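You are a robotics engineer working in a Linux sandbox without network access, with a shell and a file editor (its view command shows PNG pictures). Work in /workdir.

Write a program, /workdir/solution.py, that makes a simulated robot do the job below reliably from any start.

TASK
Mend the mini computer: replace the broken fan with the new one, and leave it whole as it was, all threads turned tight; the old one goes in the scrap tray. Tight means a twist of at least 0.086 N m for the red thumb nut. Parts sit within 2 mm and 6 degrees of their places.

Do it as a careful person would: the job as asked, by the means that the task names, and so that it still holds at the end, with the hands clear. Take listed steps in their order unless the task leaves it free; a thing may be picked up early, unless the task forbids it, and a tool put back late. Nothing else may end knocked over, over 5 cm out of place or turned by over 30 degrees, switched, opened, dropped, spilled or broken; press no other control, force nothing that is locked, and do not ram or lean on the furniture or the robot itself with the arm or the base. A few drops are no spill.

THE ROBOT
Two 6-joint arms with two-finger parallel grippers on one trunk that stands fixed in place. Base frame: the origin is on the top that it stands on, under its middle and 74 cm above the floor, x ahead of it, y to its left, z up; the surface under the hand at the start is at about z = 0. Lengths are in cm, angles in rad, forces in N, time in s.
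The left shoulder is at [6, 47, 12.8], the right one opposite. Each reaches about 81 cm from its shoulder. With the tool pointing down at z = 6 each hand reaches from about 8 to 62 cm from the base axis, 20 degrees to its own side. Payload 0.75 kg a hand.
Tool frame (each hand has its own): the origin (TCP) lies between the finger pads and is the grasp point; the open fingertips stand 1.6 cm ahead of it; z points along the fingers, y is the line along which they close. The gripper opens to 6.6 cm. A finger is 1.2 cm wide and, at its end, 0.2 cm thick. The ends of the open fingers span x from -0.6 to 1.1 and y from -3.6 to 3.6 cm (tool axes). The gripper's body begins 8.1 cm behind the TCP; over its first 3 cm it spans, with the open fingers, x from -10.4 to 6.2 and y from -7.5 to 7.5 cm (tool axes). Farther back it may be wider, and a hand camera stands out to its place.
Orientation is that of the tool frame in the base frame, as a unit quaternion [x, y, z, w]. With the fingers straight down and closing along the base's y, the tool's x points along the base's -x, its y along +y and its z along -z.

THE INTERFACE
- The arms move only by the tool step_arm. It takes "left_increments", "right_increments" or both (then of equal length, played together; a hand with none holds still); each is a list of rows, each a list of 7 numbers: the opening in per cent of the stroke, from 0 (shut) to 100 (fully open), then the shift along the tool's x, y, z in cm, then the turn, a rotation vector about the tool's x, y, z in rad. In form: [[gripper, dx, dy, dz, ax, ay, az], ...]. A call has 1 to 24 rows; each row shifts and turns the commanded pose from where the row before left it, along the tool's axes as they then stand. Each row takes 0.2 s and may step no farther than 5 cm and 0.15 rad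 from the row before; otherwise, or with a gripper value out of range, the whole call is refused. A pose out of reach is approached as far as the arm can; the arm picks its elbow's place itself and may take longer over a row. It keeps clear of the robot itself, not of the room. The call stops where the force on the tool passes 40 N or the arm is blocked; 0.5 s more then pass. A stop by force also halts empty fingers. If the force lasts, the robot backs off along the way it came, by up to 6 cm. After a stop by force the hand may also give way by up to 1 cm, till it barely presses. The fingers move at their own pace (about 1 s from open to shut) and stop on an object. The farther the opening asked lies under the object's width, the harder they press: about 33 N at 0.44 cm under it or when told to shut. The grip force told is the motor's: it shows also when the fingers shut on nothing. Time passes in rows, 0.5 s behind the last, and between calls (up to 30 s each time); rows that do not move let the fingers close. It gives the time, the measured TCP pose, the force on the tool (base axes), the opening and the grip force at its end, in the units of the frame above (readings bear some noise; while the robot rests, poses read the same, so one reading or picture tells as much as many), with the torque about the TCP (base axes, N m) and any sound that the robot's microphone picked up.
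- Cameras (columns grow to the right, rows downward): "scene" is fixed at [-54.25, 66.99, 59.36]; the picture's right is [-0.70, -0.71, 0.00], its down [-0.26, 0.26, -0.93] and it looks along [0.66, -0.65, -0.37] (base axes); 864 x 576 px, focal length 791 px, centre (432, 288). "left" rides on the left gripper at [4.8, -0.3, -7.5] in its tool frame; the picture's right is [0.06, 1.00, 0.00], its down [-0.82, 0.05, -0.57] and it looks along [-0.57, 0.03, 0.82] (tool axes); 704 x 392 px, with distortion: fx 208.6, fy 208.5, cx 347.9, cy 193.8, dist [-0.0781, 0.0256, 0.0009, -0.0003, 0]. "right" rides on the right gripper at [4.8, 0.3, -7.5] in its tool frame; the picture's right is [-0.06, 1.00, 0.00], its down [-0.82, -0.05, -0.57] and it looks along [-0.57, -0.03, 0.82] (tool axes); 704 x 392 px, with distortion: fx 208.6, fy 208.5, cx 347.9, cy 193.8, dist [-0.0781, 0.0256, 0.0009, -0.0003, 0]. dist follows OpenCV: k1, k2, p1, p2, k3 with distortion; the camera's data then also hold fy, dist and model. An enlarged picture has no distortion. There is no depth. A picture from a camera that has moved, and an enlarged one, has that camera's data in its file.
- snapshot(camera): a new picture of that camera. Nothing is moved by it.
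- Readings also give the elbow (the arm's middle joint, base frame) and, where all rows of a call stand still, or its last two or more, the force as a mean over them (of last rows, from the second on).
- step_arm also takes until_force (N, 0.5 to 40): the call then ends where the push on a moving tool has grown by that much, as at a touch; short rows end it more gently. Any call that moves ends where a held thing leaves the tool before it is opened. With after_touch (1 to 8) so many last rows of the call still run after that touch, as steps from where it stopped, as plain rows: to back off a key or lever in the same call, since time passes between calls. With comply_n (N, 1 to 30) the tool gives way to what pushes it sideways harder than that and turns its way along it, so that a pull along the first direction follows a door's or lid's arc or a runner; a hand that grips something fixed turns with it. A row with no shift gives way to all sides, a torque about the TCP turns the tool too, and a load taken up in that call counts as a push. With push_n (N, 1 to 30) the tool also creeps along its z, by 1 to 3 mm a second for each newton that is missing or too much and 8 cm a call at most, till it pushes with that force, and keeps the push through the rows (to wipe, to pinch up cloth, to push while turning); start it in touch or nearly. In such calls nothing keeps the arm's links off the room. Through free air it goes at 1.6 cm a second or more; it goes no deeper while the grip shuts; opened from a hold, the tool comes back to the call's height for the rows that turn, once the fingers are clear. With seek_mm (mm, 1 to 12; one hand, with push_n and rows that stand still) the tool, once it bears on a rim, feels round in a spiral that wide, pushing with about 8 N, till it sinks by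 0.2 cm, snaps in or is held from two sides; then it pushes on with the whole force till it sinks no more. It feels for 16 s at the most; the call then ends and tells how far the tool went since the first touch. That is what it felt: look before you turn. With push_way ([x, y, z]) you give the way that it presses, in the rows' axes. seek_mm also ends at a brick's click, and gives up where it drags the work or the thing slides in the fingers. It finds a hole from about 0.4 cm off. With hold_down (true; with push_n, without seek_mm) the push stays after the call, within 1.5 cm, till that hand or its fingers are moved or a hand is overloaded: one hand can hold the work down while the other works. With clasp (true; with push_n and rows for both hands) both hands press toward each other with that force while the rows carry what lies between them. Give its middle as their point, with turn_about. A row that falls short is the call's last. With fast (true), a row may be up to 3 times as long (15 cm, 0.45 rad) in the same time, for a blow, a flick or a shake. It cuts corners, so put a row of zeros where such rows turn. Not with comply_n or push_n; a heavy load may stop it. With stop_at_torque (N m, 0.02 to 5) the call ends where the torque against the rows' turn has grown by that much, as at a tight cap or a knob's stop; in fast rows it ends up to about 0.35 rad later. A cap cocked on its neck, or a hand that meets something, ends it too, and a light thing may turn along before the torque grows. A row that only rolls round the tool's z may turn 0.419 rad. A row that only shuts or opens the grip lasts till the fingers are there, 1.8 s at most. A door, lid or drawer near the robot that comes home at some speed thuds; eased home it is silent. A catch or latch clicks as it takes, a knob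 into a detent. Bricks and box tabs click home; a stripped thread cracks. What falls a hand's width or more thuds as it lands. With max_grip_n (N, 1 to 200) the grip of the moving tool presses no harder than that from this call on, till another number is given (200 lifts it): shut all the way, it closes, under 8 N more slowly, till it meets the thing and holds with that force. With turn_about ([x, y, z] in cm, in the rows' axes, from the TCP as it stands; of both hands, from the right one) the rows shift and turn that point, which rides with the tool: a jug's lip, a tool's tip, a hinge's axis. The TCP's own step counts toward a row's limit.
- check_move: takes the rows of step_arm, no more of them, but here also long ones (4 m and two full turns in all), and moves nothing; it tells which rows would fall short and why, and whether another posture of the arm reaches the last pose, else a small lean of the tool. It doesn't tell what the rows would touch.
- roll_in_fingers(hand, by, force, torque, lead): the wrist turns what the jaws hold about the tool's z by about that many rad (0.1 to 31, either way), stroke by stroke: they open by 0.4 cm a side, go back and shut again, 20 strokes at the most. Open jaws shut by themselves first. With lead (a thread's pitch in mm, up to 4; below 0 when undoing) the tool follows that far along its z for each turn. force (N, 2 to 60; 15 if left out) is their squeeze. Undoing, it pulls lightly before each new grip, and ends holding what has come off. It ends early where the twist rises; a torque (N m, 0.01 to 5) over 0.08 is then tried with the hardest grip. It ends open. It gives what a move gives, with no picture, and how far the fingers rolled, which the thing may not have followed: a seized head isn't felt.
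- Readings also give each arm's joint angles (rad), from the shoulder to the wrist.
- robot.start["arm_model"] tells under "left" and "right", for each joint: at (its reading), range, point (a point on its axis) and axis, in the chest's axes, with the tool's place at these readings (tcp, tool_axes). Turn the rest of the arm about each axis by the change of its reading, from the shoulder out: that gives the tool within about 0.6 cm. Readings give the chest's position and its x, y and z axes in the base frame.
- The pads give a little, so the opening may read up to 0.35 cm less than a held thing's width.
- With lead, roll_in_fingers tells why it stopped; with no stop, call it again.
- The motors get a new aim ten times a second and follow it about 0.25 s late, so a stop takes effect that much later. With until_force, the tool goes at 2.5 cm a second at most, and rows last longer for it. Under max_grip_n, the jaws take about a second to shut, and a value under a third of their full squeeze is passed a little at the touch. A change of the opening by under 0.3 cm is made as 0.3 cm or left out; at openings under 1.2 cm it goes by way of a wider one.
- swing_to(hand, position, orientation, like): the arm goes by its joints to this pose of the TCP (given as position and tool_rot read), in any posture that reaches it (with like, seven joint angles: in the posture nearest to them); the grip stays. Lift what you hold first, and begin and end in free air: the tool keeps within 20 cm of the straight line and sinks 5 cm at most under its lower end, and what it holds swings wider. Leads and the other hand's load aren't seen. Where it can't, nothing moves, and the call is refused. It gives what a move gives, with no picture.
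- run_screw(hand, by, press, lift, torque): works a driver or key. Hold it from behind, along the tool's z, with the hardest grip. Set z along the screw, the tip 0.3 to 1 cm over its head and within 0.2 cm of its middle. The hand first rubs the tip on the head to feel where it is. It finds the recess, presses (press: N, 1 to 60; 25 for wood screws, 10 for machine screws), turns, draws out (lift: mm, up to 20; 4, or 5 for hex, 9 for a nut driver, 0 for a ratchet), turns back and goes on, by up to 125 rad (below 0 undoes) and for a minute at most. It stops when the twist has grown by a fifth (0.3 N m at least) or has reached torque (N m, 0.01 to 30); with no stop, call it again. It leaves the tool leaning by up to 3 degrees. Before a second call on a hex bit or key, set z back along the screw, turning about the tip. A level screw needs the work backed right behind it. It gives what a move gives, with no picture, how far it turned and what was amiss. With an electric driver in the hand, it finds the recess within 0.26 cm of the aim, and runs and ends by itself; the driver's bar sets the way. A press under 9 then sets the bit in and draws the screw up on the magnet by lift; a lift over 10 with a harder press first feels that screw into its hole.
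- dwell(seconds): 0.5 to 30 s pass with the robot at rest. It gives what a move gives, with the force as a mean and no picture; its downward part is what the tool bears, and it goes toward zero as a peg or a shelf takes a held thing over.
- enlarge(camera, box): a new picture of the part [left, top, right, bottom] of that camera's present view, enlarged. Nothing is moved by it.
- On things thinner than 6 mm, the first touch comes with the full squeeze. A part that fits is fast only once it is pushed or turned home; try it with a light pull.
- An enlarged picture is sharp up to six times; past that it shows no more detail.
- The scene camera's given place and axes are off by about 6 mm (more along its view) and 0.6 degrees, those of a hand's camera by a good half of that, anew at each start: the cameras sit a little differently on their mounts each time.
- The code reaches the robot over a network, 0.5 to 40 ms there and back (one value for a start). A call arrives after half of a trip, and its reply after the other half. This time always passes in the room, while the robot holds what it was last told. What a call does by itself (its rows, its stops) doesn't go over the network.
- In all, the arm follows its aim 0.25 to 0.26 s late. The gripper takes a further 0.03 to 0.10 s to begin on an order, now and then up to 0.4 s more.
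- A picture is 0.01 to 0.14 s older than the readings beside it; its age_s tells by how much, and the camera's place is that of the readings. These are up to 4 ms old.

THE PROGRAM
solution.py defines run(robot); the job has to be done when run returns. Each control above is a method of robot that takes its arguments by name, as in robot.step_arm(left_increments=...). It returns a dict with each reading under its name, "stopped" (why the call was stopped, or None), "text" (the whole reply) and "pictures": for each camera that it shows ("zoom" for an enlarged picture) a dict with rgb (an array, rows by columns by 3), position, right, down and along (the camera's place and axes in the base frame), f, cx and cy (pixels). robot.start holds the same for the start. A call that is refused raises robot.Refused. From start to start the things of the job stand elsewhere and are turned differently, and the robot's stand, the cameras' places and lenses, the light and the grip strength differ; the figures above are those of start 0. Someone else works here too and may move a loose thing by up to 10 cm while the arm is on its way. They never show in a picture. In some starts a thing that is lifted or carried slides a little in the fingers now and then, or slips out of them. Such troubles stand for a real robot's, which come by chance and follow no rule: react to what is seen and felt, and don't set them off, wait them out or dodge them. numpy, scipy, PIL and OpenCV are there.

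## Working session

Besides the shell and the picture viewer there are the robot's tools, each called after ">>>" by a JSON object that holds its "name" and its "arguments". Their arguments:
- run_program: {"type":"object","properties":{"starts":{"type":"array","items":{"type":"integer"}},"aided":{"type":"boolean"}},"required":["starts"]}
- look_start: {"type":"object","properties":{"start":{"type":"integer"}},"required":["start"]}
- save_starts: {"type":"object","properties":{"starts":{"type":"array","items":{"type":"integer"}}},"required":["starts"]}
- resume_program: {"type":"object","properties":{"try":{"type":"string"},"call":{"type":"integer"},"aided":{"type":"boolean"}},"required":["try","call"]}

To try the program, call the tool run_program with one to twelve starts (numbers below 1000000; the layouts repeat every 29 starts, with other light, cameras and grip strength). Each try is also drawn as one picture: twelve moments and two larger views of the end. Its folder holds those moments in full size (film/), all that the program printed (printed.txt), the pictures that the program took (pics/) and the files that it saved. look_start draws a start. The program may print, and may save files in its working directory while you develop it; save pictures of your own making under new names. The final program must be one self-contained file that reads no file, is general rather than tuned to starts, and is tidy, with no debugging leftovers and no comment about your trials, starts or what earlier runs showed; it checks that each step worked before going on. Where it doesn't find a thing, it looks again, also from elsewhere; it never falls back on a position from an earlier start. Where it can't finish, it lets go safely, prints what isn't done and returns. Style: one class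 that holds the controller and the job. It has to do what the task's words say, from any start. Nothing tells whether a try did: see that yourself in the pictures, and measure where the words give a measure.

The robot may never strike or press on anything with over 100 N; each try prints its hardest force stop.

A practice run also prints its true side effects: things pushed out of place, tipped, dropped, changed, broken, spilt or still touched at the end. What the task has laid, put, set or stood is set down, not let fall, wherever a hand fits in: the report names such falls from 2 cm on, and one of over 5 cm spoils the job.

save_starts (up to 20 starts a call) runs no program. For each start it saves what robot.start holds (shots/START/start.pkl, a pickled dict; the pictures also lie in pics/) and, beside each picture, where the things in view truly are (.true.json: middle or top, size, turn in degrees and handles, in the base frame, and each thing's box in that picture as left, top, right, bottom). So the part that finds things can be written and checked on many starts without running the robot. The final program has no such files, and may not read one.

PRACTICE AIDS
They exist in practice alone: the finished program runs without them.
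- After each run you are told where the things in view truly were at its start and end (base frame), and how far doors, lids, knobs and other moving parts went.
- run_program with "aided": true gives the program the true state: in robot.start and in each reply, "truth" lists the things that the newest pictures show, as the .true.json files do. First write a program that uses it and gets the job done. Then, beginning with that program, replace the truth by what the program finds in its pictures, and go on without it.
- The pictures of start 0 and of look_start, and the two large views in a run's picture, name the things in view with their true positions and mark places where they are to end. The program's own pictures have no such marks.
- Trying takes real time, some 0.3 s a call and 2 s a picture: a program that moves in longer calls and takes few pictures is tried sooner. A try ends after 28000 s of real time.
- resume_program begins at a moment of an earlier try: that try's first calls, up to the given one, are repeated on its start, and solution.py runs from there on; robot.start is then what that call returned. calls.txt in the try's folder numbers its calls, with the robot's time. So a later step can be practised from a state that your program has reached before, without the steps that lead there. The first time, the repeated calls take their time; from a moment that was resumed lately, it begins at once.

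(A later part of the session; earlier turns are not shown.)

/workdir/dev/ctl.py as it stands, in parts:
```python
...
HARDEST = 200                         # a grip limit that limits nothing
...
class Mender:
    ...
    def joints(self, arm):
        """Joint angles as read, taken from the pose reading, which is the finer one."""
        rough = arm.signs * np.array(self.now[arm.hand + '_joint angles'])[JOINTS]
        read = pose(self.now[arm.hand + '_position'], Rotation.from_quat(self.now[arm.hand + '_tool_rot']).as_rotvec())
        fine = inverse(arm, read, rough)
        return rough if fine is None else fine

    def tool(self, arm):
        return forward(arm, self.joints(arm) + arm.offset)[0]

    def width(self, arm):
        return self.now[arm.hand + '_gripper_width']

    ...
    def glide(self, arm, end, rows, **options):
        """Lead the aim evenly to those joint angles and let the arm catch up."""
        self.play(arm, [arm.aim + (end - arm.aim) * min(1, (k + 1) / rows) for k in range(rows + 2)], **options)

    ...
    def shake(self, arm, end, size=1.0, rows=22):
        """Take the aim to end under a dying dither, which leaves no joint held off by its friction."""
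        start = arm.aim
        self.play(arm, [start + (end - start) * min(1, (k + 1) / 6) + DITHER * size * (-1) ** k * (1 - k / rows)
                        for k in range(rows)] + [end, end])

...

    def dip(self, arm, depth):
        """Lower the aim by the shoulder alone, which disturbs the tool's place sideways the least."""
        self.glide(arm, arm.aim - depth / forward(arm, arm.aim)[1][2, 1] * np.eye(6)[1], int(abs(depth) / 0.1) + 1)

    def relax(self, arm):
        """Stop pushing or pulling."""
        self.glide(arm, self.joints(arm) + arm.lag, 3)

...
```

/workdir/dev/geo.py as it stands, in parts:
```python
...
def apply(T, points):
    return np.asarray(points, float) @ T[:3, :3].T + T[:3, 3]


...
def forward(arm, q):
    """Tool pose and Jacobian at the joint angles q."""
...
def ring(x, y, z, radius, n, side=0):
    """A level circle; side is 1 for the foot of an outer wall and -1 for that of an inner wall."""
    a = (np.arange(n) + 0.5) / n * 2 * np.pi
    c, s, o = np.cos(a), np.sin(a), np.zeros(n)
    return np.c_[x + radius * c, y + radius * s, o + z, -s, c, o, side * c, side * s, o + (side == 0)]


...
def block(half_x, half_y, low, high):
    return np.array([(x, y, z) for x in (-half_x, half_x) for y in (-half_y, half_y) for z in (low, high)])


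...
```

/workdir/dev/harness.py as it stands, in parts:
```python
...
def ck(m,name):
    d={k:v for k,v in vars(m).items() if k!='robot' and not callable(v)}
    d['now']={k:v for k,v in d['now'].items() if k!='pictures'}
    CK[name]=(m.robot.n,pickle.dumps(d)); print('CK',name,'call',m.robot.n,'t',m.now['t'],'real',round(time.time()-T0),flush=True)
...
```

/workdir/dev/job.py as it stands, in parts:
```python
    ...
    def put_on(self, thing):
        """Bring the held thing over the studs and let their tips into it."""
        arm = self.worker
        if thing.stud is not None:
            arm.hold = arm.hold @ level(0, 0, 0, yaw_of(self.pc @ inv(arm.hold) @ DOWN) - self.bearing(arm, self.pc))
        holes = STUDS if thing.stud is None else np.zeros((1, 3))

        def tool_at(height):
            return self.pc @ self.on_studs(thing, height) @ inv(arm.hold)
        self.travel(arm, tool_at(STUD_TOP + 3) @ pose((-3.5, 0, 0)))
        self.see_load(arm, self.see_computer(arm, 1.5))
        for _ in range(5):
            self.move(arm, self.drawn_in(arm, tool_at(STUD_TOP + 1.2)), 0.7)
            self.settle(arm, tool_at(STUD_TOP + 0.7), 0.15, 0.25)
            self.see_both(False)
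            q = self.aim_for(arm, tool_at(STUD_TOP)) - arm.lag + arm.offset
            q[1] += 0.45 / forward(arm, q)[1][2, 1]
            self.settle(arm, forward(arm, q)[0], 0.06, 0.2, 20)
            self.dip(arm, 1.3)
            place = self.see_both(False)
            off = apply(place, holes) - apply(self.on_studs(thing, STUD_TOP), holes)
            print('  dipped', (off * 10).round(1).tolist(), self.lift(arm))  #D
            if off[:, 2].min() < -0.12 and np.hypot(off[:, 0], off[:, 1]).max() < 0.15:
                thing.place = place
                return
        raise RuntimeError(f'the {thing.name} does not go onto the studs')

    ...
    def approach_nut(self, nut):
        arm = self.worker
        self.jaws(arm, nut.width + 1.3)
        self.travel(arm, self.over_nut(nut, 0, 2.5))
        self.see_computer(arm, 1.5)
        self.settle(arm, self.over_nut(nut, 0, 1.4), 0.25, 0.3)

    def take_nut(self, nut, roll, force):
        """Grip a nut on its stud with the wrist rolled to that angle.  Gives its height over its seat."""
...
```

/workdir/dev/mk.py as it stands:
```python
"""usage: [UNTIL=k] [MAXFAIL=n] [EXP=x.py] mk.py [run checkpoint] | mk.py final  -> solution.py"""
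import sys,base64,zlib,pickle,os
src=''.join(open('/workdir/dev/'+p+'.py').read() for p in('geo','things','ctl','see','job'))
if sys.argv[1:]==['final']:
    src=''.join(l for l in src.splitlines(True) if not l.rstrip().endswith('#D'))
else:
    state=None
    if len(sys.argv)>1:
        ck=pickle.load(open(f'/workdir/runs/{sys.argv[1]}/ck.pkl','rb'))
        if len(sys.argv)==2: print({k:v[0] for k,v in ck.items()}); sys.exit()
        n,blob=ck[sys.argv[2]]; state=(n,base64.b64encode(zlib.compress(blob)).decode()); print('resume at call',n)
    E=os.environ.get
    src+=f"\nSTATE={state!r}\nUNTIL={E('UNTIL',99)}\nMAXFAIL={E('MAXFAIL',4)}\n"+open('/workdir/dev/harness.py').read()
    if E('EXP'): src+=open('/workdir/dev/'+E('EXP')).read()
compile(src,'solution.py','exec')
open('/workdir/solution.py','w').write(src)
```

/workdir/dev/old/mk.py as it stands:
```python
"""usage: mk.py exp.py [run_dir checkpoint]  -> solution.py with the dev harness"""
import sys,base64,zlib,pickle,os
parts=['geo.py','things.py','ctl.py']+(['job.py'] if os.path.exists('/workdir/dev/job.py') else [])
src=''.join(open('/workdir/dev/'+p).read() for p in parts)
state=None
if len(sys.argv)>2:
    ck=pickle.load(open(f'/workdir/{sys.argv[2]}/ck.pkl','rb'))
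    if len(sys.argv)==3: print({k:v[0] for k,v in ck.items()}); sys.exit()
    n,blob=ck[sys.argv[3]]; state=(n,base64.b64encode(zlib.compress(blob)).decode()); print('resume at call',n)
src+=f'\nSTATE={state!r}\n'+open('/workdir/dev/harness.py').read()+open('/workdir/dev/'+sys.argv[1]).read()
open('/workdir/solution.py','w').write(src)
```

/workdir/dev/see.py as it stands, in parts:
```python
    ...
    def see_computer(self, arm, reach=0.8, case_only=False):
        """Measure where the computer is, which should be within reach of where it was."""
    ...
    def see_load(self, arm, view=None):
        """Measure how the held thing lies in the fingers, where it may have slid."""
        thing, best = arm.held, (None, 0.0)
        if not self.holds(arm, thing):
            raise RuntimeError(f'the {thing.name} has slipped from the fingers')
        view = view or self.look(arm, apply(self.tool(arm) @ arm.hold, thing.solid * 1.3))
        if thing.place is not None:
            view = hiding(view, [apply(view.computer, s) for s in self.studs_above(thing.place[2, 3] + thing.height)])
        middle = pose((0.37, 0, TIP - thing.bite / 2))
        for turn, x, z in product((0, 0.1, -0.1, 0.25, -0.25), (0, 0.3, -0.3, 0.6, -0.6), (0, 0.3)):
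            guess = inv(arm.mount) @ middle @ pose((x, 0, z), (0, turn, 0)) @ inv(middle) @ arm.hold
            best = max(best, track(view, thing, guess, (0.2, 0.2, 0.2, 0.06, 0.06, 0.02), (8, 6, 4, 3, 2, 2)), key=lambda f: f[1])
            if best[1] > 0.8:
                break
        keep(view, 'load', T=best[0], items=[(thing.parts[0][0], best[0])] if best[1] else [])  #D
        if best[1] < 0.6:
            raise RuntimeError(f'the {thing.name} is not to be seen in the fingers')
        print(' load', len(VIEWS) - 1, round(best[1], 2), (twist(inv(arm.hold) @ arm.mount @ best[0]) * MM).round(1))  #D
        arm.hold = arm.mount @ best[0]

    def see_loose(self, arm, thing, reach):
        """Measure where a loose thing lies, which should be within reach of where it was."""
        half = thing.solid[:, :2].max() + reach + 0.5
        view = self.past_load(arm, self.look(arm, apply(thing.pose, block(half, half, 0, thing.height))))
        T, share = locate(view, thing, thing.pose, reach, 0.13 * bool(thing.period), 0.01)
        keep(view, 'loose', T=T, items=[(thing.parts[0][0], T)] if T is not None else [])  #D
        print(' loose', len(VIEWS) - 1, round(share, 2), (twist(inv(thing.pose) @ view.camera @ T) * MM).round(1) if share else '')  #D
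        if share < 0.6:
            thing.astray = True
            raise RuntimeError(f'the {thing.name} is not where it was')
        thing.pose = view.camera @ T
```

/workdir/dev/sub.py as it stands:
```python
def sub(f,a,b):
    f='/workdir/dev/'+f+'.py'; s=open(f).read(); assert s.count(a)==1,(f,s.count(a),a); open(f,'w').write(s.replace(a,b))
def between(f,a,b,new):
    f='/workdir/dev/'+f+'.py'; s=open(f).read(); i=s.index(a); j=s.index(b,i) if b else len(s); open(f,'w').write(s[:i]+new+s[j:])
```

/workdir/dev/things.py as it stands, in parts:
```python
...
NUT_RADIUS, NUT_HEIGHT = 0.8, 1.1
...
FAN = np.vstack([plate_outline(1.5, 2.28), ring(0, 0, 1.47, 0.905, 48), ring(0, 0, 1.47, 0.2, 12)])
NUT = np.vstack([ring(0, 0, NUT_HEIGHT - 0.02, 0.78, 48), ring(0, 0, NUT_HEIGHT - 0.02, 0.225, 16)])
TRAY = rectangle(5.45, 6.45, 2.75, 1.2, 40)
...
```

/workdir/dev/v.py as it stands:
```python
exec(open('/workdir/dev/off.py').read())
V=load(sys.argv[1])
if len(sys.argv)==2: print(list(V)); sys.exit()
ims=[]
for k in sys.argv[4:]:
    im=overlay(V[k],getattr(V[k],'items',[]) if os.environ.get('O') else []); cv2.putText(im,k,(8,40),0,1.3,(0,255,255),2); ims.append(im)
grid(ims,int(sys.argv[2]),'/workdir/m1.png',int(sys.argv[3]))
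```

```bash
cd /workdir; grep -v "^ pc\|settle\|^  nut\|shut" runs/029_start13/printed.txt | cut -c1-230 | head -190
```

```text
===== 0 find the things
CK 0 call 0 t 0.0 real 0
  scan scene 1 pc [22.62  9.68  0.  ] 0.81
mount right [ 5.02  0.34 -7.21] [0.06 0.05 0.15] 0.9833333333333333
  tracking 0.13984674329501914
  offsets [-0.56 -0.83  1.06  1.74 -2.78 -0.27] 0.03
  offsets [-0.9  -0.17 -0.07  2.82 -2.2   4.03] 0.17
  offsets [-0.95 -0.02 -0.35  2.98 -2.09  4.67] 0.2
  offsets [-0.96 -0.01 -0.35  3.01 -2.09  4.94] 0.21
  offsets [-0.93  0.21 -0.75  2.95 -1.9   4.91] 0.21
  offsets [-0.95  0.12 -0.59  3.   -2.    4.92] 0.29
  offsets [-0.94 -0.14 -0.11  2.95 -2.25  4.79] 0.32
mount left [ 5.12 -0.18 -8.  ] [ 0.03 -0.24  0.08] 0.9083333333333333
  tracking 0.32275132275132273
  offsets [ 1.9  -1.21  2.21 -4.22 -3.61  0.3 ] 0.04
  offsets [ 1.96 -0.87  1.77 -4.35 -3.31  2.97] 0.16
  offsets [ 1.98 -0.2   0.87 -4.29 -3.15  3.01] 0.3
  offsets [ 1.98 -0.18  0.87 -4.3  -3.14  2.99] 0.29
  offsets [ 1.97 -0.26  0.99 -4.28 -3.17  3.06] 0.33
  offsets [ 1.95 -0.41  1.2  -4.27 -3.23  3.05] 0.37
  scan scene 18 scrap tray [ 34.104 -15.576   0.   ] 0.93
  scan scene 20 new fan [18.528 -8.58   0.   ] 0.96
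===== 1 undo the first nut
CK 1 call 57 t 105.4 real 77
  pull 1.27 -0.13
Trouble: the thumb nut is not to be seen in the fingers
FAIL at call 105 see_load:922 < unscrew:1216 < take_off:1254 < attempt:1326
CK f1 call 105 t 232.3 real 218
 load 30 0.62 [-0.4 -0.6  1.  -0.9  1.  -0. ]
  down [-1.6 -4.2  1.2 -1.   0.3  0. ] 10.58
===== 2 undo the second nut
CK 2 call 118 t 268.3 real 250
  pull 0.94 -0.44
 load 39 0.6 [0.2 0.5 0.9 0.1 0.9 0. ]
 load 40 0.62 [ 0.4  0.3 -0.7  0.8 -1.4 -0.1]
  down [-3.  -2.   0.2 -0.6  0.7 -0.3] 10.98
===== 3 take off the guard
CK 3 call 173 t 404.4 real 445
  plan [ 3.  -4.8  4. ] 0.4 0.99 24.8 3.14 2.44
 plate 42 0.88 [ 0.1 -0.   0.3  0.3  0.  -0.1]
 plate 44 0.87 [ 0.1 -0.1  0.1  0.2 -0.3 -0. ]
 load 46 0.84 [ 0.2 -0.2 -0.   0.1  0.1 -0.2]
 load 48 0.85 [-0.  -0.   0.  -0.1  0.1 -0.1]
  slide 2.2 lift -1.6 studs [7.53 7.57] [ 0.8 -0.1 75.5  0.3 -0.4  0. ] miss [ 0.3  0.1  2.  -0.1 -0.  -0.2] pivot [-0.  -0.   0.  -0.1  0.1 -0.1] case [-0.4  0.1 -0.   0.1 -0.   0.1]
 load 50 0.82 [ 0.  -0.   0.  -0.  -0.1  0. ]
  slide 3.2 lift -2.0 studs [7.85 7.98] [ 0.9  0.5 79.1  0.9 -1.  -0.1] miss [ 0.9 -0.6  0.9 -0.1  0.   0.2] pivot [ 0.  -0.   0.  -0.1  0.1 -0. ] case [-0.3 -0.1 -0.1 -0.1 -0.  -0. ]
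 load 52 0.8 [-0.  -0.  -0.1 -0.   0.   0.1]
  slide 3.4 lift -2.7 studs [8.22 8.35] [-0.3 -0.6 82.9  0.9 -0.9  0. ] miss [-0.1  0.4  0.2 -0.2 -0.1  0. ] pivot [-0.  -0.  -0.  -0.2  0.1  0.1] case [-0.1  0.  -0.  -0.1 -0.1 -0. ]
 load 54 0.75 [ 0.1 -0.   0.1 -0.   0.  -0. ]
  slide 3.7 lift -1.8 studs [8.62 8.8 ] [ 0.5 -0.2 87.1  1.3 -1.3 -0.1] miss [ 0.3  0.3  0.2  0.1  0.2 -0. ] pivot [ 0.  -0.   0.1 -0.2  0.1  0. ] case [-0.1  0.  -0.1 -0.1 -0.1  0.1]
 load 56 0.81 [-0.   0.  -0.1 -0.3 -0.3  0.2]
  slide 2.9 lift -0.7 studs [9.09 9.25] [-0.4 -0.4 91.7  0.8 -1.6  0.2] miss [-0.4  0.6 -0.7 -0.   0.2  0. ] pivot [-0.   0.   0.  -0.5 -0.2  0.2] case [-0.  -0.1 -0.2 -0.1 -0.2  0.1]
 load 57 0.68 [ 0.1 -0.   0.1  0.1  0.3 -0. ]
  down [-3.9 -1.2 -0.6 -0.2  1.3  0.1] 13.07
===== 4 take off the filter
CK 4 call 209 t 500.7 real 543
  plan [ 3.  -4.8  4. ] 0.4 1.02 24.8 3.14 2.44
 plate 59 0.87 [ 0.2 -0.1 -0.1  0.7  0.6 -0.1]
 plate 61 0.88 [-0.1 -0.  -0.2  0.4 -0.1 -0. ]
 load 63 0.84 [ 0.  -0.1  0.2  0.   0.2 -0.1]
 load 65 0.84 [-0.  0. -0.  0. -0. -0.]
  slide 4.5 lift -4.1 studs [6.69 6.73] [ 0.1 -0.2 67.1  0.4 -0.1 -0.2] miss [ 0.1  0.2  3.9 -0.3 -0.4  0.1] pivot [-0.  0. -0.  0. -0. -0.] case [-0.  -0.2 -0.  -0.1  0.   0.1]
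 load 67 0.87 [-0.   0.   0.   0.  -0.1  0. ]
  slide 8.5 lift -3.0 studs [6.75 6.79] [ 0.  -0.1 67.7  0.3 -0.3  0.2] miss [ 0.1 -0.   3.5 -0.3 -0.4 -0.1] pivot [-0.   0.   0.   0.  -0.1 -0. ] case [-0.2  0.   0.  -0.1  0.1 -0.1]
  press [0.34 0.   0.27] [-0.3, -0.4, 8.3] 8.09
  press [0.49 0.06 0.29] [0.0, 0.1, 13.3] 12.85
  press [0.5  0.02 0.29] [-0.8, -1.4, 19.3] 19.32
  press [0.64 0.02 0.27] [0.3, -1.1, 24.7] 24.33
  press [0.83 0.05 0.25] [-1.3, -1.2, 29.3] 30.29
  press [0.99 0.04 0.24] [1.2, 0.7, 31.1] 31.02
 load 69 0.85 [ 0.   0.  -0.   0.   0.3 -0.1]
 load 71 0.85 [-0. -0.  0.  0. -0.  0.]
  slide 4.7 lift 0.4 studs [6.76 6.79] [ 0.2 -0.2 67.8  0.3 -0.1 -0. ] miss [ 0.3  0.   4.1 -0.4 -0.7  0. ] pivot [-0. -0.  0.  0. -0.  0.] case [-0.   0.2  0.   0.   0.1  0. ]
 load 73 0.85 [ 0.   0.  -0.   0.1 -0.1 -0. ]
  slide 9.0 lift -2.6 studs [6.8  6.85] [ 0.1 -0.1 68.2  0.3 -0.4 -0. ] miss [ 0.   0.2  3.7 -0.3 -0.3 -0. ] pivot [ 0.   0.  -0.   0.1 -0.1 -0. ] case [0.  0.1 0.  0.1 0.  0.1]
 load 75 0.86 [-0.  -0.  -0.2  0.   0.8  0. ]
  slide 9.8 lift -5.0 studs [7.15 7.2 ] [ 0.5  0.2 71.7  0.7 -0.  -0. ] miss [ 0.3 -0.2  0.7 -0.1  0.1  0.2] pivot [-0.  -0.  -0.2  0.1  0.7  0. ] case [-0.2 -0.1 -0.1  0.   0.  -0.1]
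 load 77 0.92 [-0.1 -0.  -0.2 -0.2  0.6  0. ]
  slide 9.9 lift -7.2 studs [7.54 7.67] [ 0.5 -0.  76.1  1.2 -0.5 -0.1] miss [0.5 0.  0.1 0.1 0.1 0. ] pivot [-0.1 -0.  -0.4 -0.1  1.3  0. ] case [-0.1 -0.3 -0.2 -0.2  0.  -0. ]
 load 79 0.94 [-0.1  0.  -0.4 -0.1  1.2  0. ]
  slide 9.7 lift -5.2 studs [7.97 8.05] [ 0.5 -0.2 80.1  1.  -0.1  0.2] miss [ 0.4 -0.2 -0.2 -0.1  0.1 -0.2] pivot [-0.2 -0.  -0.8 -0.2  2.5  0.1] case [-0.3  0.1 -0.3 -0.3  0.   0. ]
 load 81 0.92 [-0.1 -0.  -0.1 -0.1  0.3  0.1]
  slide 9.5 lift -5.8 studs [8.4  8.55] [ 0.8  0.  84.8  1.2 -1.  -0.1] miss [ 0.7  0.2 -0.2  0.1  0.2  0.2] pivot [-0.3 -0.  -1.  -0.3  2.8  0.2] case [-0.3 -0.2 -0.4 -0.3 -0.  -0. ]
 load 83 0.9 [-0.  -0.   0.1 -0.1 -0.   0. ]
  slide 5.1 lift -2.3 studs [9.21 9.45] [ 1.4  0.3 93.3  1.5 -2.   0.1] miss [ 1.3 -0.3 -4.   0.5  0.9 -0. ] pivot [-0.3 -0.  -0.9 -0.4  2.8  0.2] case [-0.2 -0.  -0.4 -0.3 -0.1  0. ]
 load 84 0.85 [ 0.   0.   0.   0.1  0.1 -0. ]
  down [-2.8 -2.2  1.7 -0.6  0.5 -0.1] 10.85
===== 5 take off the broken fan
CK 5 call 286 t 715.6 real 775
  plan [ 3.  -4.8  4. ] 0.4 1.02 24.8 3.14 2.44
 plate 86 1.0 [ 0.2 -0.1  0.   0.5  0.  -0. ]
 plate 88 1.0 [-0.2 -0.  -0.2  0.2 -0.2  0. ]
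  press [0.24 0.21 0.28] [-0.7, -2.3, 9.2] 9.21
  press [0.37 0.2  0.26] [0.2, -0.1, 12.4] 12.88
  press [0.48 0.2  0.27] [-0.7, -2.0, 20.3] 20.81
  press [0.71 0.21 0.27] [0.4, -0.5, 25.3] 24.06
  press [0.7  0.22 0.27] [-0.1, 0.0, 31.1] 30.18
  press [0.88 0.23 0.23] [0.3, -1.1, 31.5] 32.91
 load 90 1.0 [ 0.4  0.1  0.2  0.2 -0.1  0.2]
 load 92 0.99 [-0.  0. -0. -0.  0. -0.]
  slide 4.7 lift -2.0 studs [5.19 5.23] [ 0.  -0.  52.1  0.4 -0.2 -0.1] miss [-0.1  0.1  4.  -0.2 -0.3  0. ] pivot [-0.  0. -0. -0.  0. -0.] case [-0.1 -0.1 -0.  -0.1 -0.   0. ]
 load 94 1.0 [ 0.  0.  0. -0. -0.  0.]
  slide 9.3 lift -9.3 studs [5.2  5.24] [-0.1 -0.1 52.2  0.3 -0.3  0.1] miss [-0.1  0.1  4.  -0.2 -0.3 -0.1] pivot [-0.  0.  0. -0.  0.  0.] case [-0.  -0.1  0.  -0.1 -0.1  0. ]
 load 96 0.99 [-0. -0. -0. -0.  0. -0.]
  slide 13.9 lift -10.3 studs [5.22 5.25] [ 0.  -0.  52.4  0.3 -0.3 -0.2] miss [-0.   0.1  4.  -0.2 -0.1  0.1] pivot [-0.  -0.   0.  -0.   0.1 -0. ] case [ 0.1 -0.1 -0.   0.  -0.2  0. ]
 load 98 0.99 [-0.  -0.  -0.  -0.1  0.  -0. ]
  slide 18.3 lift -11.0 studs [5.26 5.3 ] [ 0.1  0.  52.8  0.3 -0.4 -0. ] miss [ 0.  -0.   3.8 -0.3 -0.2  0.1] pivot [-0.  -0.   0.  -0.1  0.1 -0. ] case [-0.  -0.3 -0.1 -0.1 -0.2  0. ]
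 load 100 0.99 [-0.1 -0.  -0.3  0.1  0.7 -0. ]
  slide 17.7 lift -13.7 studs [5.71 5.81] [ 0.3  0.3 57.6  1.1 -0.4  0.1] miss [ 0.1 -0.2 -0.6  0.3  0.4 -0.1] pivot [-0.1 -0.  -0.3  0.   0.8 -0. ] case [-0.1 -0.3 -0.2 -0.1 -0.2  0. ]
 load 102 0.99 [-0. -0.  0.  0.  0. -0.]
  slide 19.7 lift -14.3 studs [5.94 6.06] [ 0.7  0.3 60.   0.9 -0.9 -0.2] miss [ 0.5 -0.1  1.8 -0.2 -0.2  0.1] pivot [-0.2 -0.  -0.3  0.   0.8 -0. ] case [-0.1 -0.3 -0.2 -0.1 -0.2  0.1]
 load 104 0.99 [-0.1  0.  -0.2  0.   0.5 -0. ]
  slide 19.3 lift -14.7 studs [6.39 6.52] [ 0.6  0.6 64.5  1.1 -0.7  0.3] miss [ 0.6 -0.3 -0.4  0.   0.  -0.3] pivot [-0.2 -0.  -0.5  0.   1.3 -0.1] case [-0.2 -0.2 -0.4 -0.1 -0.1  0. ]
 load 106 0.98 [-0. -0.  0. -0.  0. -0.]
  slide 19.6 lift -14.9 studs [6.77 6.95] [ 0.6  0.4 68.6  1.1 -1.4 -0. ] miss [ 0.4 -0.3  0.3 -0.1  0.4 -0.1] pivot [-0.2 -0.  -0.5  0.   1.3 -0.1] case [-0.1 -0.3 -0.5 -0.1 -0.2  0.1]
 load 108 0.97 [ 0.  0.  0.  0. -0. -0.]
  slide 21.2 lift -16.0 studs [7.   7.21] [ 0.6 -0.1 71.   1.4 -1.5 -0. ] miss [ 0.1 -0.1  1.4  0.1  0.3  0.2] pivot [-0.2 -0.  -0.5  0.1  1.3 -0.1] case [-0.3 -0.2 -0.3 -0.3 -0.2  0. ]
 load 110 0.98 [-0.  0. -0.  0.  0. -0.]
  slide 21.2 lift -16.3 studs [7.4 7.6] [ 0.4 -0.4 75.   1.5 -1.3 -0. ] miss [ 0.1  0.5 -0.   0.1  0.2 -0. ] pivot [-0.2 -0.  -0.5  0.1  1.3 -0.1] case [-0.3 -0.3 -0.4 -0.5 -0.2  0. ]
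 load 112 0.97 [ 0.  -0.   0.  -0.1  0.   0. ]
  slide 20.4 lift -15.8 studs [7.9  8.06] [ 0.6 -0.5 79.8  1.1 -1.3 -0.1] miss [ 0.3  0.4 -0.7  0.1  0.3  0.1] pivot [-0.2 -0.  -0.4  0.   1.3 -0.1] case [-0.3 -0.  -0.5 -0.5 -0.3 -0. ]
 load 114 0.97 [ 0. -0.  0. -0.  0.  0.]
  slide 20.9 lift -16.4 studs [8.26 8.43] [ 0.3 -0.5 83.5  1.1 -1.3 -0.1] miss [0.2 0.6 0.4 0.  0.1 0. ] pivot [-0.2 -0.  -0.4 -0.   1.3 -0. ] case [-0.3  0.  -0.6 -0.4 -0.2  0.1]
 load 116 0.93 [-0.  -0.   0.1  0.1  0.  -0. ]
  slide 2.1 lift -1.8 studs [10.35 10.77] [  5.5   4.  105.6   2.7  -3.2   0.2] miss [  5.5  -3.5 -16.9   1.6   2.1  -0.2] pivot [-0.2 -0.  -0.4  0.   1.4 -0. ] case [-0.4  0.  -0.8 -0.4 -0.1  0.1]
===== 6 scrap the broken fan
CK 6 call 348 t 848.3 real 930
 load 117 0.9 [-0.  -0.   0.  -0.1  0.1 -0. ]
  down [-2.5  1.   3.2  0.3  1.  -0.2] 1.98
 loose 118 0.93 [-6.7 -2.1  0.4  0.2 -0.1  0.3]
 loose 119 0.99 [ 0.6 -0.6 -0.1  0.1 -0.1 -0.1]
 loose 120 0.95 [0.3 0.4 0.  0.1 0.  0. ]
 load 121 0.91 [ 0.5 -0.  -0.1 -0.2 -0.1 -0. ]
 loose 122 1.0 [14.6  7.3 -5.1  0.  -0.   0.2]
 load 123 0.89 [ 0.1 -0.  -0.  -0.  -0.1  0. ]
  down [-1.4 -2.   0.6 -0.3  0.2  0.1] 4.99
 loose 124 0.99 [-1.4 -1.1  0.9  0.5  0.1 -0. ]
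 loose 125 0.97 [-0.4  0.   1.6 -0.4  1.  -0.1]
===== 7 fit the new fan
CK 7 call 388 t 950.6 real 1007
 loose 126 0.97 [ 8.   6.9  0.3 -0.1 -0.1  0.1]
 loose 127 0.95 [-0.2  0.  -0.  -0.  -0.2 -0.1]
 loose 128 0.9 [-0.3 -0.4 -0.1 -0.1  0.2 -0. ]
 load 129 0.86 [ 0.  -0.1  0.1  0.1 -0.1  0. ]
 load 130 0.83 [ 0.   0.1 -0.1  0.2 -0.1 -0. ]
  down [ 0.6  3.8  2.6  0.9 -0.1 -0.1] 1.74
 loose 131 0.97 [-4.7 -4.8  2.2 -0.4 -0.2 -0.3]
 loose 132 0.92 [-0.9 -0.1 -0.1 -0.  -0.  -0. ]
 loose 133 0.88 [-0.1  0.1  0.3 -0.1  0.  -0.1]
 load 134 0.89 [ 0.1  0.  -0.  -0.1  0.1 -0.2]
 load 136 0.81 [-0.5 -0.2 -1.7 -0.4  2.7 -0.1]
 load 138 0.79 [ 0.7  0.2  1.5  0.6 -3.1  0.3]
 load 140 0.85 [-0.1 -0.   0.1 -0.1  0.2 -0.1]
  dipped [[0.2, -0.5, -1.0], [0.3, -0.6, -1.5]] 2.13
 load 142 0.83 [-0.2  0.   0.2  0.1  0.2  0. ]
 load 144 0.83 [-0.1 -0.   0.  -0.2  0.2 -0. ]
  slide -1.9 lift 1.3 studs [8.51 8.64] [-0.   0.1 85.8  0.9 -0.9  0.1] miss [-0.1  0.2 -1.7  0.2  0.1 -0.2] pivot [-0.1 -0.   0.  -0.2  0.2 -0. ] case [ 0.  -0.  -0.  -0.1  0.   0. ]
 load 146 0.84 [ 0.   0.  -0.   0.  -0.1  0. ]
  slide -5.7 lift 6.1 studs [8.44 8.62] [ 0.1  0.3 85.3  1.3 -1.3  0.1] miss [ 0.   0.3 -3.4 -0.1 -0.2 -0. ] pivot [-0.1 -0.   0.  -0.1  0.1 -0. ] case [ 0.2  0.1  0.  -0.1 -0.   0. ]
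 load 148 0.84 [-0.   0.   0.1  0.  -0.   0. ]
  slide -9.8 lift 7.2 studs [8.4  8.59] [ 0.   0.5 85.   1.2 -1.5  0.1] miss [ 0.   0.3 -3.6 -0.  -0.3 -0.1] pivot [-0.1 -0.   0.1 -0.1  0.1  0. ] case [ 0.2  0.   0.  -0.1 -0.  -0. ]
 load 150 0.86 [ 0.  -0.  -0.   0.   0.   0.1]
  slide -12.4 lift 9.2 studs [8.24 8.41] [-0.3  0.1 83.2  1.2 -1.3  0.2] miss [ 0.4 -0.  -2.3 -0.  -0.2 -0.1] pivot [-0.1 -0.   0.1 -0.1  0.1  0.1] case [ 0.3 -0.  -0.1 -0.1 -0.  -0. ]
 load 152 0.85 [-0.1 -0.   0.   0.   0.1  0.1]
  slide -11.5 lift 7.9 studs [7.74 7.88] [-0.5  0.  78.1  1.  -0.9 -0.1] miss [ 0.7 -0.3  0.8  0.   0.2  0. ] pivot [-0.1 -0.   0.1 -0.   0.2  0.2] case [-0.1 -0.   0.1  0.1  0.   0.1]
 load 154 0.83 [-0.2  0.   0.2  0.   0.2  0. ]
  slide -12.5 lift 8.5 studs [7.46 7.58] [-0.8  0.3 75.2  1.  -0.6  0.1] miss [ 0.2  0.3 -0.8  0.1  0.2 -0. ] pivot [-0.3 -0.   0.3 -0.   0.5  0.2] case [ 0.4  0.1  0.1  0.1  0.  -0. ]
 load 156 0.88 [-0.  -0.  -0.  -0.1  0.   0. ]
  slide -11.0 lift 8.4 studs [6.94 7.07] [-0.7  0.4 70.1  0.9 -0.9 -0.2] miss [0.9 0.2 1.3 0.2 0.3 0.2] pivot [-0.3 -0.   0.2 -0.1  0.5  0.2] case [ 0.2 -0.   0.1 -0.   0.1  0. ]
 load 158 0.89 [ 0.2 -0.  -0.2  0.1 -0.2  0.1]
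  slide -11.7 lift 8.2 studs [6.55 6.74] [-0.5  0.3 66.4  1.3 -1.4  0.1] miss [ 0.9  0.2 -0.5 -0.2 -0.2 -0.1] pivot [-0.2 -0.   0.1 -0.   0.3  0.3] case [ 0.3  0.1  0.3  0.1 -0.   0.1]
 load 160 0.89 [ 0.1  0.  -0.  -0.1 -0.1 -0.1]
  slide -12.8 lift 8.6 studs [6.24 6.4 ] [-0.2  0.2 63.2  1.2 -1.3 -0.1] miss [ 0.5 -0.  -1.  -0.  -0.1  0.1] pivot [-0.1 -0.   0.  -0.1  0.3  0.2] case [ 0.4 -0.1  0.3 -0.  -0.1 -0. ]
 load 162 0.88 [ 0.1 -0.  -0.   0.1 -0.1  0.1]
  slide -13.6 lift 10.9 studs [5.9  6.05] [-0.3  0.3 59.8  1.  -1.  -0.2] miss [ 0.4  0.4 -0.6 -0.1 -0.   0.1] pivot [-0.  -0.  -0.   0.1  0.2  0.3] case [ 0.5  0.2  0.1  0.1 -0.1  0.1]
 load 164 0.92 [ 0.2 -0.  -0.2 -0.2 -0.1 -0.1]
  slide -11.9 lift 8.3 studs [5.32 5.36] [-0.4  0.  53.4  0.2 -0.3 -0.1] miss [ 0.4 -0.2  1.4  0.1  0.2  0. ] pivot [ 0.1 -0.  -0.2 -0.1  0.   0.2] case [ 0.8 -0.1  0.4 -0.  -0.1  0.1]
 load 166 0.93 [ 0.1 -0.  -0.1  0.   0.  -0.1]
  slide -13.4 lift 10.8 studs [5.18 5.19] [-0.3 -0.  51.9 -0.  -0.1 -0. ] miss [ 0.6 -0.1 -1.2 -0.  -0.  -0. ] pivot [ 0.2 -0.1 -0.3 -0.1  0.   0.1] case [ 0.5 -0.1  0.2  0.1 -0.1  0. ]
 plate 168 0.92 [-0.  -0.1 -0.1 -0.2 -0.4 -0.1]
===== 8 fit the filter
CK 8 call 476 t 1163.8 real 1179
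 loose 169 0.95 [-3.2 -2.5  0.5 -0.2  0.2  0.1]
 loose 170 0.96 [-0.4  0.4  0.7 -0.2  0.4 -0.1]
 loose 171 0.92 [ 0.1  0.2  0.1 -0.   0.   0. ]
 load 172 0.89 [ 0.5  0.2  0.1  0.  -0.3  0.1]
 load 174 0.81 [-0.2 -0.   0.1 -0.1  0.3 -0.1]
 load 176 0.91 [ 0.3  0.  -0.3  0.2 -0.4  0.1]
 load 178 0.91 [ 0.   0.  -0.  -0.1  0.1  0. ]
  dipped [[-0.5, -0.0, -1.0], [-0.4, -0.0, -1.3]] 3.61
```

View /workdir/runs/029_start13/film.png

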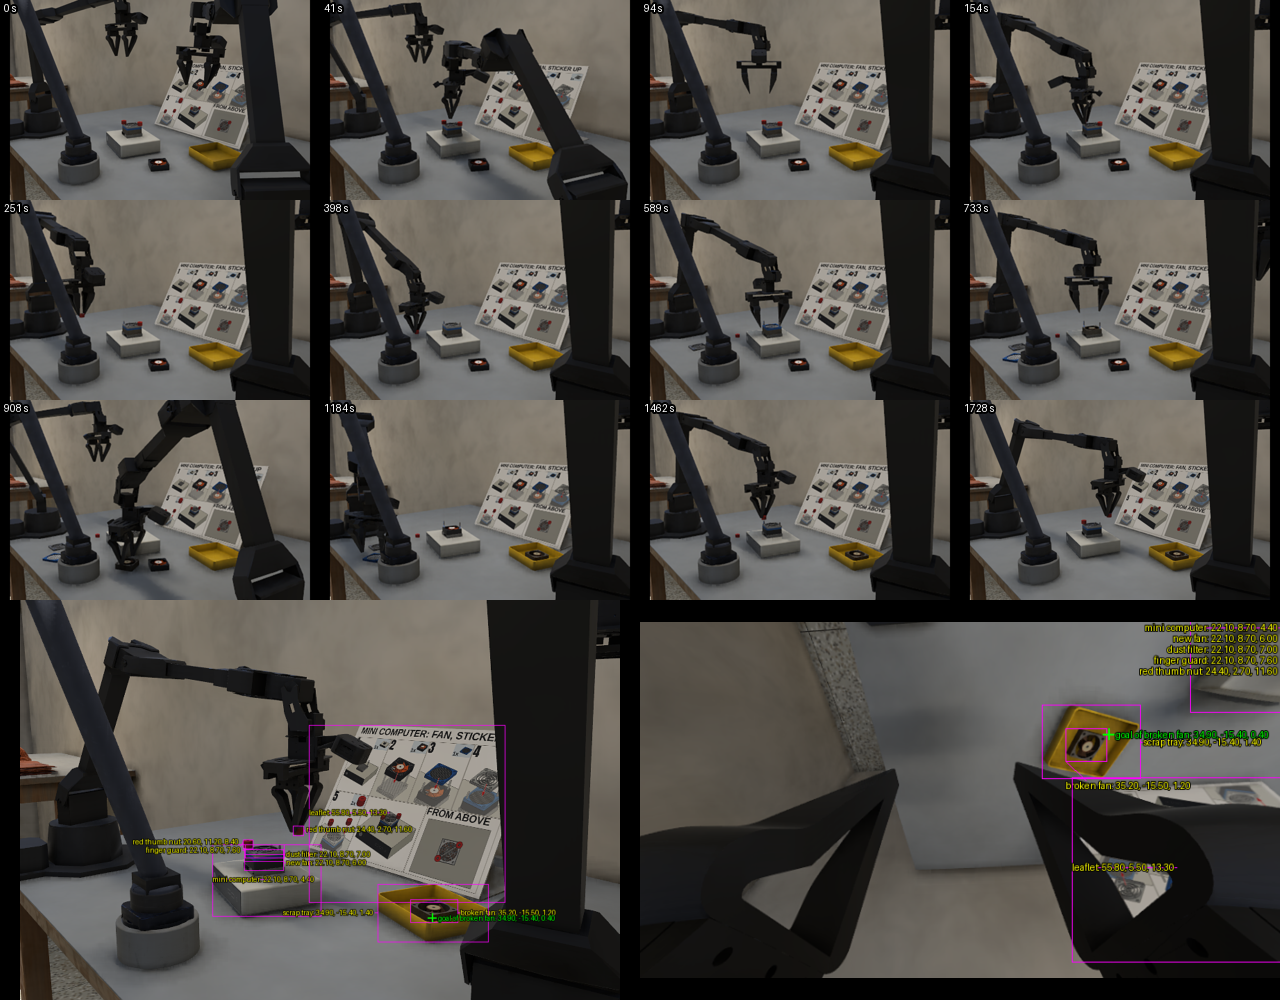

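```bash
cd /workdir; ls -l --time-style=full-iso runs/029_start13 solution.py | head; grep -v "^ pc\|settle\|shut\|^ load" runs/029_start13/printed.txt | cut -c1-230 | sed -n '/===== 8/,/===== 11/p'; O=1 python3 dev/v.py 029_start13 3 640 29 30 39 248 253 254 256 261 263
```

```text
-rw-r--r-- 1 agent agent 72074 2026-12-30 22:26:29.175260301 +0000 solution.py

runs/029_start13:
total 77488
-rw-r--r-- 1 agent agent    15179 1970-01-01 00:00:00.000000000 +0000 calls.txt
-rw-r--r-- 1 agent agent  1813329 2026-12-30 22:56:07.871768650 +0000 ck.pkl
drwxr-xr-x 2 agent agent     4096 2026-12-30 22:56:43.402330162 +0000 film
-rw-r--r-- 1 agent agent  1223610 1970-01-01 00:00:00.000000000 +0000 film.png
drwxr-xr-x 2 agent agent    16384 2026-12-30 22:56:07.806008265 +0000 pics
-rw-r--r-- 1 agent agent    29729 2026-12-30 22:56:07.870329064 +0000 printed.txt
===== 8 fit the filter
CK 8 call 476 t 1163.8 real 1179
 loose 169 0.95 [-3.2 -2.5  0.5 -0.2  0.2  0.1]
 loose 170 0.96 [-0.4  0.4  0.7 -0.2  0.4 -0.1]
 loose 171 0.92 [ 0.1  0.2  0.1 -0.   0.   0. ]
  dipped [[-0.5, -0.0, -1.0], [-0.4, -0.0, -1.3]] 3.61
  slide -2.8 lift 3.0 studs [8.57 8.71] [ 0.   0.2 86.4  1.  -1.1  0.1] miss [ 0.3  0.3 -2.5  0.2 -0.1  0.1] pivot [-0. -0.  0. -0.  0. -0.] case [-0.1 -0.   0.   0.  -0.1 -0.1]
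  slide -7.0 lift 7.0 studs [8.53 8.72] [ 0.2  0.3 86.2  1.4 -1.4  0.2] miss [-0.1  0.3 -3.7 -0.1 -0.2 -0.4] pivot [ 0.  0. -0.  0. -0.  0.] case [-0.3 -0.1 -0.  -0.1 -0.1  0. ]
  slide -10.4 lift 4.2 studs [8.39 8.56] [ 0.   0.2 84.8  1.2 -1.3  0. ] miss [-0.2  0.1 -2.9 -0.2 -0.1  0.1] pivot [ 0.  -0.  -0.  -0.  -0.  -0.1] case [-0.1  0.   0.2  0.  -0.1 -0.2]
  slide -11.5 lift 6.2 studs [8.11 8.26] [-0.1  0.  81.8  1.  -1.1 -0.2] miss [ 0.   0.1 -1.   0.1 -0.   0.1] pivot [ 0.  -0.  -0.  -0.1 -0.  -0.1] case [ 0.   0.   0.1  0.  -0.1 -0.1]
  slide -11.6 lift 7.5 studs [7.71 7.89] [-0.3  0.1 78.   1.4 -1.2 -0.3] miss [ 0.4  0.1 -0.  -0.  -0.   0.3] pivot [ 0.  -0.  -0.1 -0.   0.  -0. ] case [-0.1 -0.2  0.  -0.1  0.  -0.1]
  slide -11.4 lift 6.9 studs [7.27 7.38] [-0.3 -0.2 73.3  0.9 -0.7 -0.1] miss [ 0.3 -0.4  0.1 -0.1  0.1  0.1] pivot [ 0.  0. -0. -0.  0. -0.] case [-0.  -0.1  0.3 -0.  -0.1 -0.1]
  slide -10.0 lift 7.7 studs [6.77 6.81] [-0.4 -0.1 67.9  0.4 -0.1 -0. ] miss [ 0.5 -0.2  1.3 -0.2  0.1  0.1] pivot [ 0.  0. -0.  0.  0.  0.] case [-0.  -0.1  0.   0.  -0.1 -0.1]
  slide -11.6 lift 8.8 studs [6.69 6.67] [-0.4 -0.1 66.8 -0.1  0.  -0.2] miss [ 0.2 -0.2 -1.4 -0.  -0.   0. ] pivot [ 0.   0.  -0.  -0.1  0.1 -0.1] case [ 0.2 -0.   0.2  0.1 -0.1 -0.1]
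 plate 198 0.93 [-0.5 -0.2 -0.1 -0.1 -0.2 -0.1]
===== 9 fit the guard
CK 9 call 527 t 1270.6 real 1292
 loose 199 0.99 [-4.3 -2.7 -1.3 -0.2  0.1  0.1]
 loose 200 0.96 [ 0.   0.7  0.9 -0.4  0.1 -0.1]
 loose 201 0.89 [ 0.1  0.4  0.4  0.2 -0.   0. ]
  dipped [[0.4, 0.4, -0.4], [0.4, 0.4, -0.6]] 6.43
  dipped [[0.5, -0.4, -4.0], [0.4, -0.3, -4.9]] 0.71
  slide 3.1 lift -1.3 studs [7.76 7.87] [ 0.6 -0.8 78.1  0.7 -0.9  0. ] miss [ 0.7 -0.6  2.7 -0.2  0.2  0. ] pivot [ 0.  -0.   0.  -0.  -0.1  0. ] case [ 0.1  0.2 -0.1  0.  -0.  -0. ]
  slide -2.3 lift 0.0 studs [7.78 7.87] [-0.5 -0.8 78.3  0.6 -0.7 -0.1] miss [ 0.8  0.8 -4.7  0.6 -0.6  0.2] pivot [-0.   0.   0.  -0.  -0.1 -0. ] case [-0.   0.4 -0.   0.1 -0.  -0.2]
  slide -3.7 lift 0.3 studs [7.51 7.52] [-0.5  0.1 75.2  0.1 -0.1  0. ] miss [-0.1  0.5 -1.2  0.1  0.  -0.1] pivot [-0.  -0.   0.  -0.1 -0.1  0. ] case [ 0.   0.3 -0.1  0.1 -0.  -0. ]
  slide -5.9 lift 3.0 studs [7.32 7.31] [ 0.5  0.4 73.1 -0.1 -0.1 -0.1] miss [-0.3 -0.8 -1.9  0.   0.3  0.2] pivot [-0.  -0.   0.  -0.  -0.1  0. ] case [ 0.3 -0.   0.1 -0.  -0.  -0.1]
 plate 224 0.93 [ 0.7  0.3  0.2 -0.2  0.1 -0.1]
===== 10 screw on the first nut
CK 10 call 581 t 1414.1 real 1420
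 loose 225 0.88 [-0.8 -4.7 -1.1 -0.   0.   0. ]
 loose 226 0.62 [-0.7  0.9  2.5  0.1  0.  -0. ]
 loose 227 0.61 [-0.2  0.5  0.5  0.1  0.1  0. ]
  dipped [[0.9, 0.1, -0.9]] 4.81
  dipped [[-0.3, -0.2, -4.9]] 0.0
  nut 0.384 0.89
  nut 0.33 0.88
  nut 0.262 0.89
  nut 0.198 0.86
  nut 0.134 0.84
  nut 0.069 0.84
===== 11 screw on the second nut
```

View /workdir/m1.png

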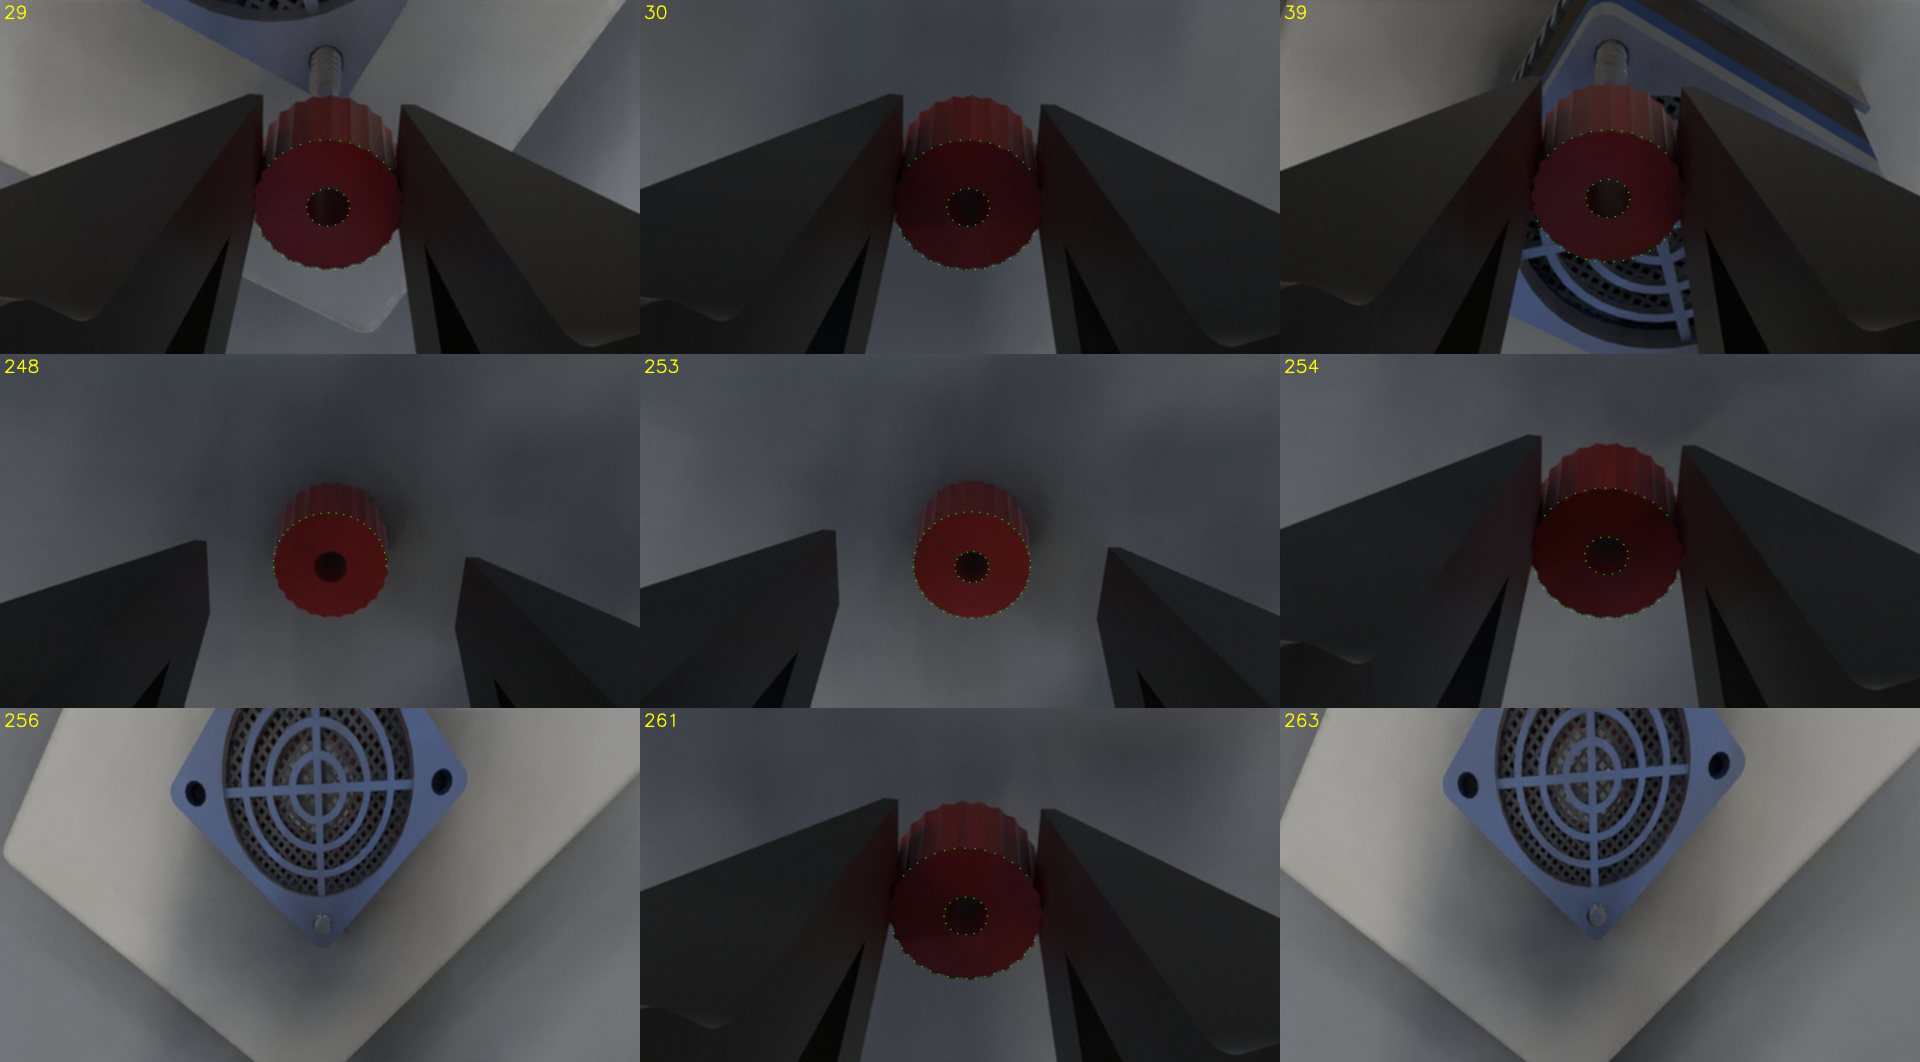

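```bash
cd /workdir; python3 - <<'EOF'
exec(open('/workdir/dev/sub.py').read())
sub('things',"ring(0, 0, NUT_HEIGHT - 0.02, 0.225, 16)])","ring(0, 0, NUT_HEIGHT - 0.02, 0.225, 16),\n                 ring(0, 0, 0.02, 0.78, 40, side=1)])")
sub('see',"apply(self.tool(arm) @ arm.hold, thing.solid * 1.3))","apply(self.tool(arm) @ arm.hold, block(3.2, 3.2, 0, 1.5)))")
sub('see',"half = thing.solid[:, :2].max() + reach + 0.5","half = max(thing.solid[:, :2].max() + reach + 0.5, 3.5)")
sub('job',"        self.see_load(arm, self.see_computer(arm, 1.5))\n","        self.see_computer(arm, 1.5)\n")
sub('job',"            self.dip(arm, 1.3)\n","            self.dip(arm, 1.3)\n            self.shake(arm, self.lowered(arm, -0.3), 0.5, 8)\n")
between('ctl',"    def dip(","    def relax(",'''    def lowered(self, arm, depth):
        """The aim lowered by the shoulder alone, which disturbs the tool's place sideways the least."""
        return arm.aim - depth / forward(arm, arm.aim)[1][2, 1] * np.eye(6)[1]

    def dip(self, arm, depth):
        self.glide(arm, self.lowered(arm, depth), int(abs(depth) / 0.15) + 1)

''')
EOF
cat > dev/y1.py <<'EOF'
def exp(m):
    arm=m.worker; nut=m.nuts[0]
    m.approach_nut(nut); m.take_nut(nut,0,HARDEST); ck(m,'grip')
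    def tell(pic=False):
        y=''
        if pic:
            m.robot.snapshot(camera=arm.hand); y=[(t.get('yaw'),t['centre']) for t in m.robot.truth if 'nut' in t['name'] and 'centre' in t]
        q=m.joints(arm)[5]; r=m.now[arm.hand+'_joint angles'][6]
        print('aim %.4f q %.4f read %.3f lag %.4f'%(arm.aim[5],q,r,arm.aim[5]-r),m.now[arm.hand+'_wrist_torque'],m.width(arm),y)
    def turn(d,pic=False):
        m.glide(arm,arm.aim+d*np.eye(6)[5],1); tell(pic)
    tell(True); print(m.now['text']); print(m.robot.truth)
    for k in range(16): turn(.02,k%4==3)
    for k in range(6): turn(.1,k%2)
    print('back')
    for k in range(5): turn(-.1)
    for k in range(30): turn(-.03,k%5==4)
    for k in range(10): turn(-.1,k%2)
    print('undo')
    for k in range(10): turn(.03,k%5==4)
EOF
EXP=y1.py python3 dev/mk.py 029_start13 1
```

```text
resume at call 57
```

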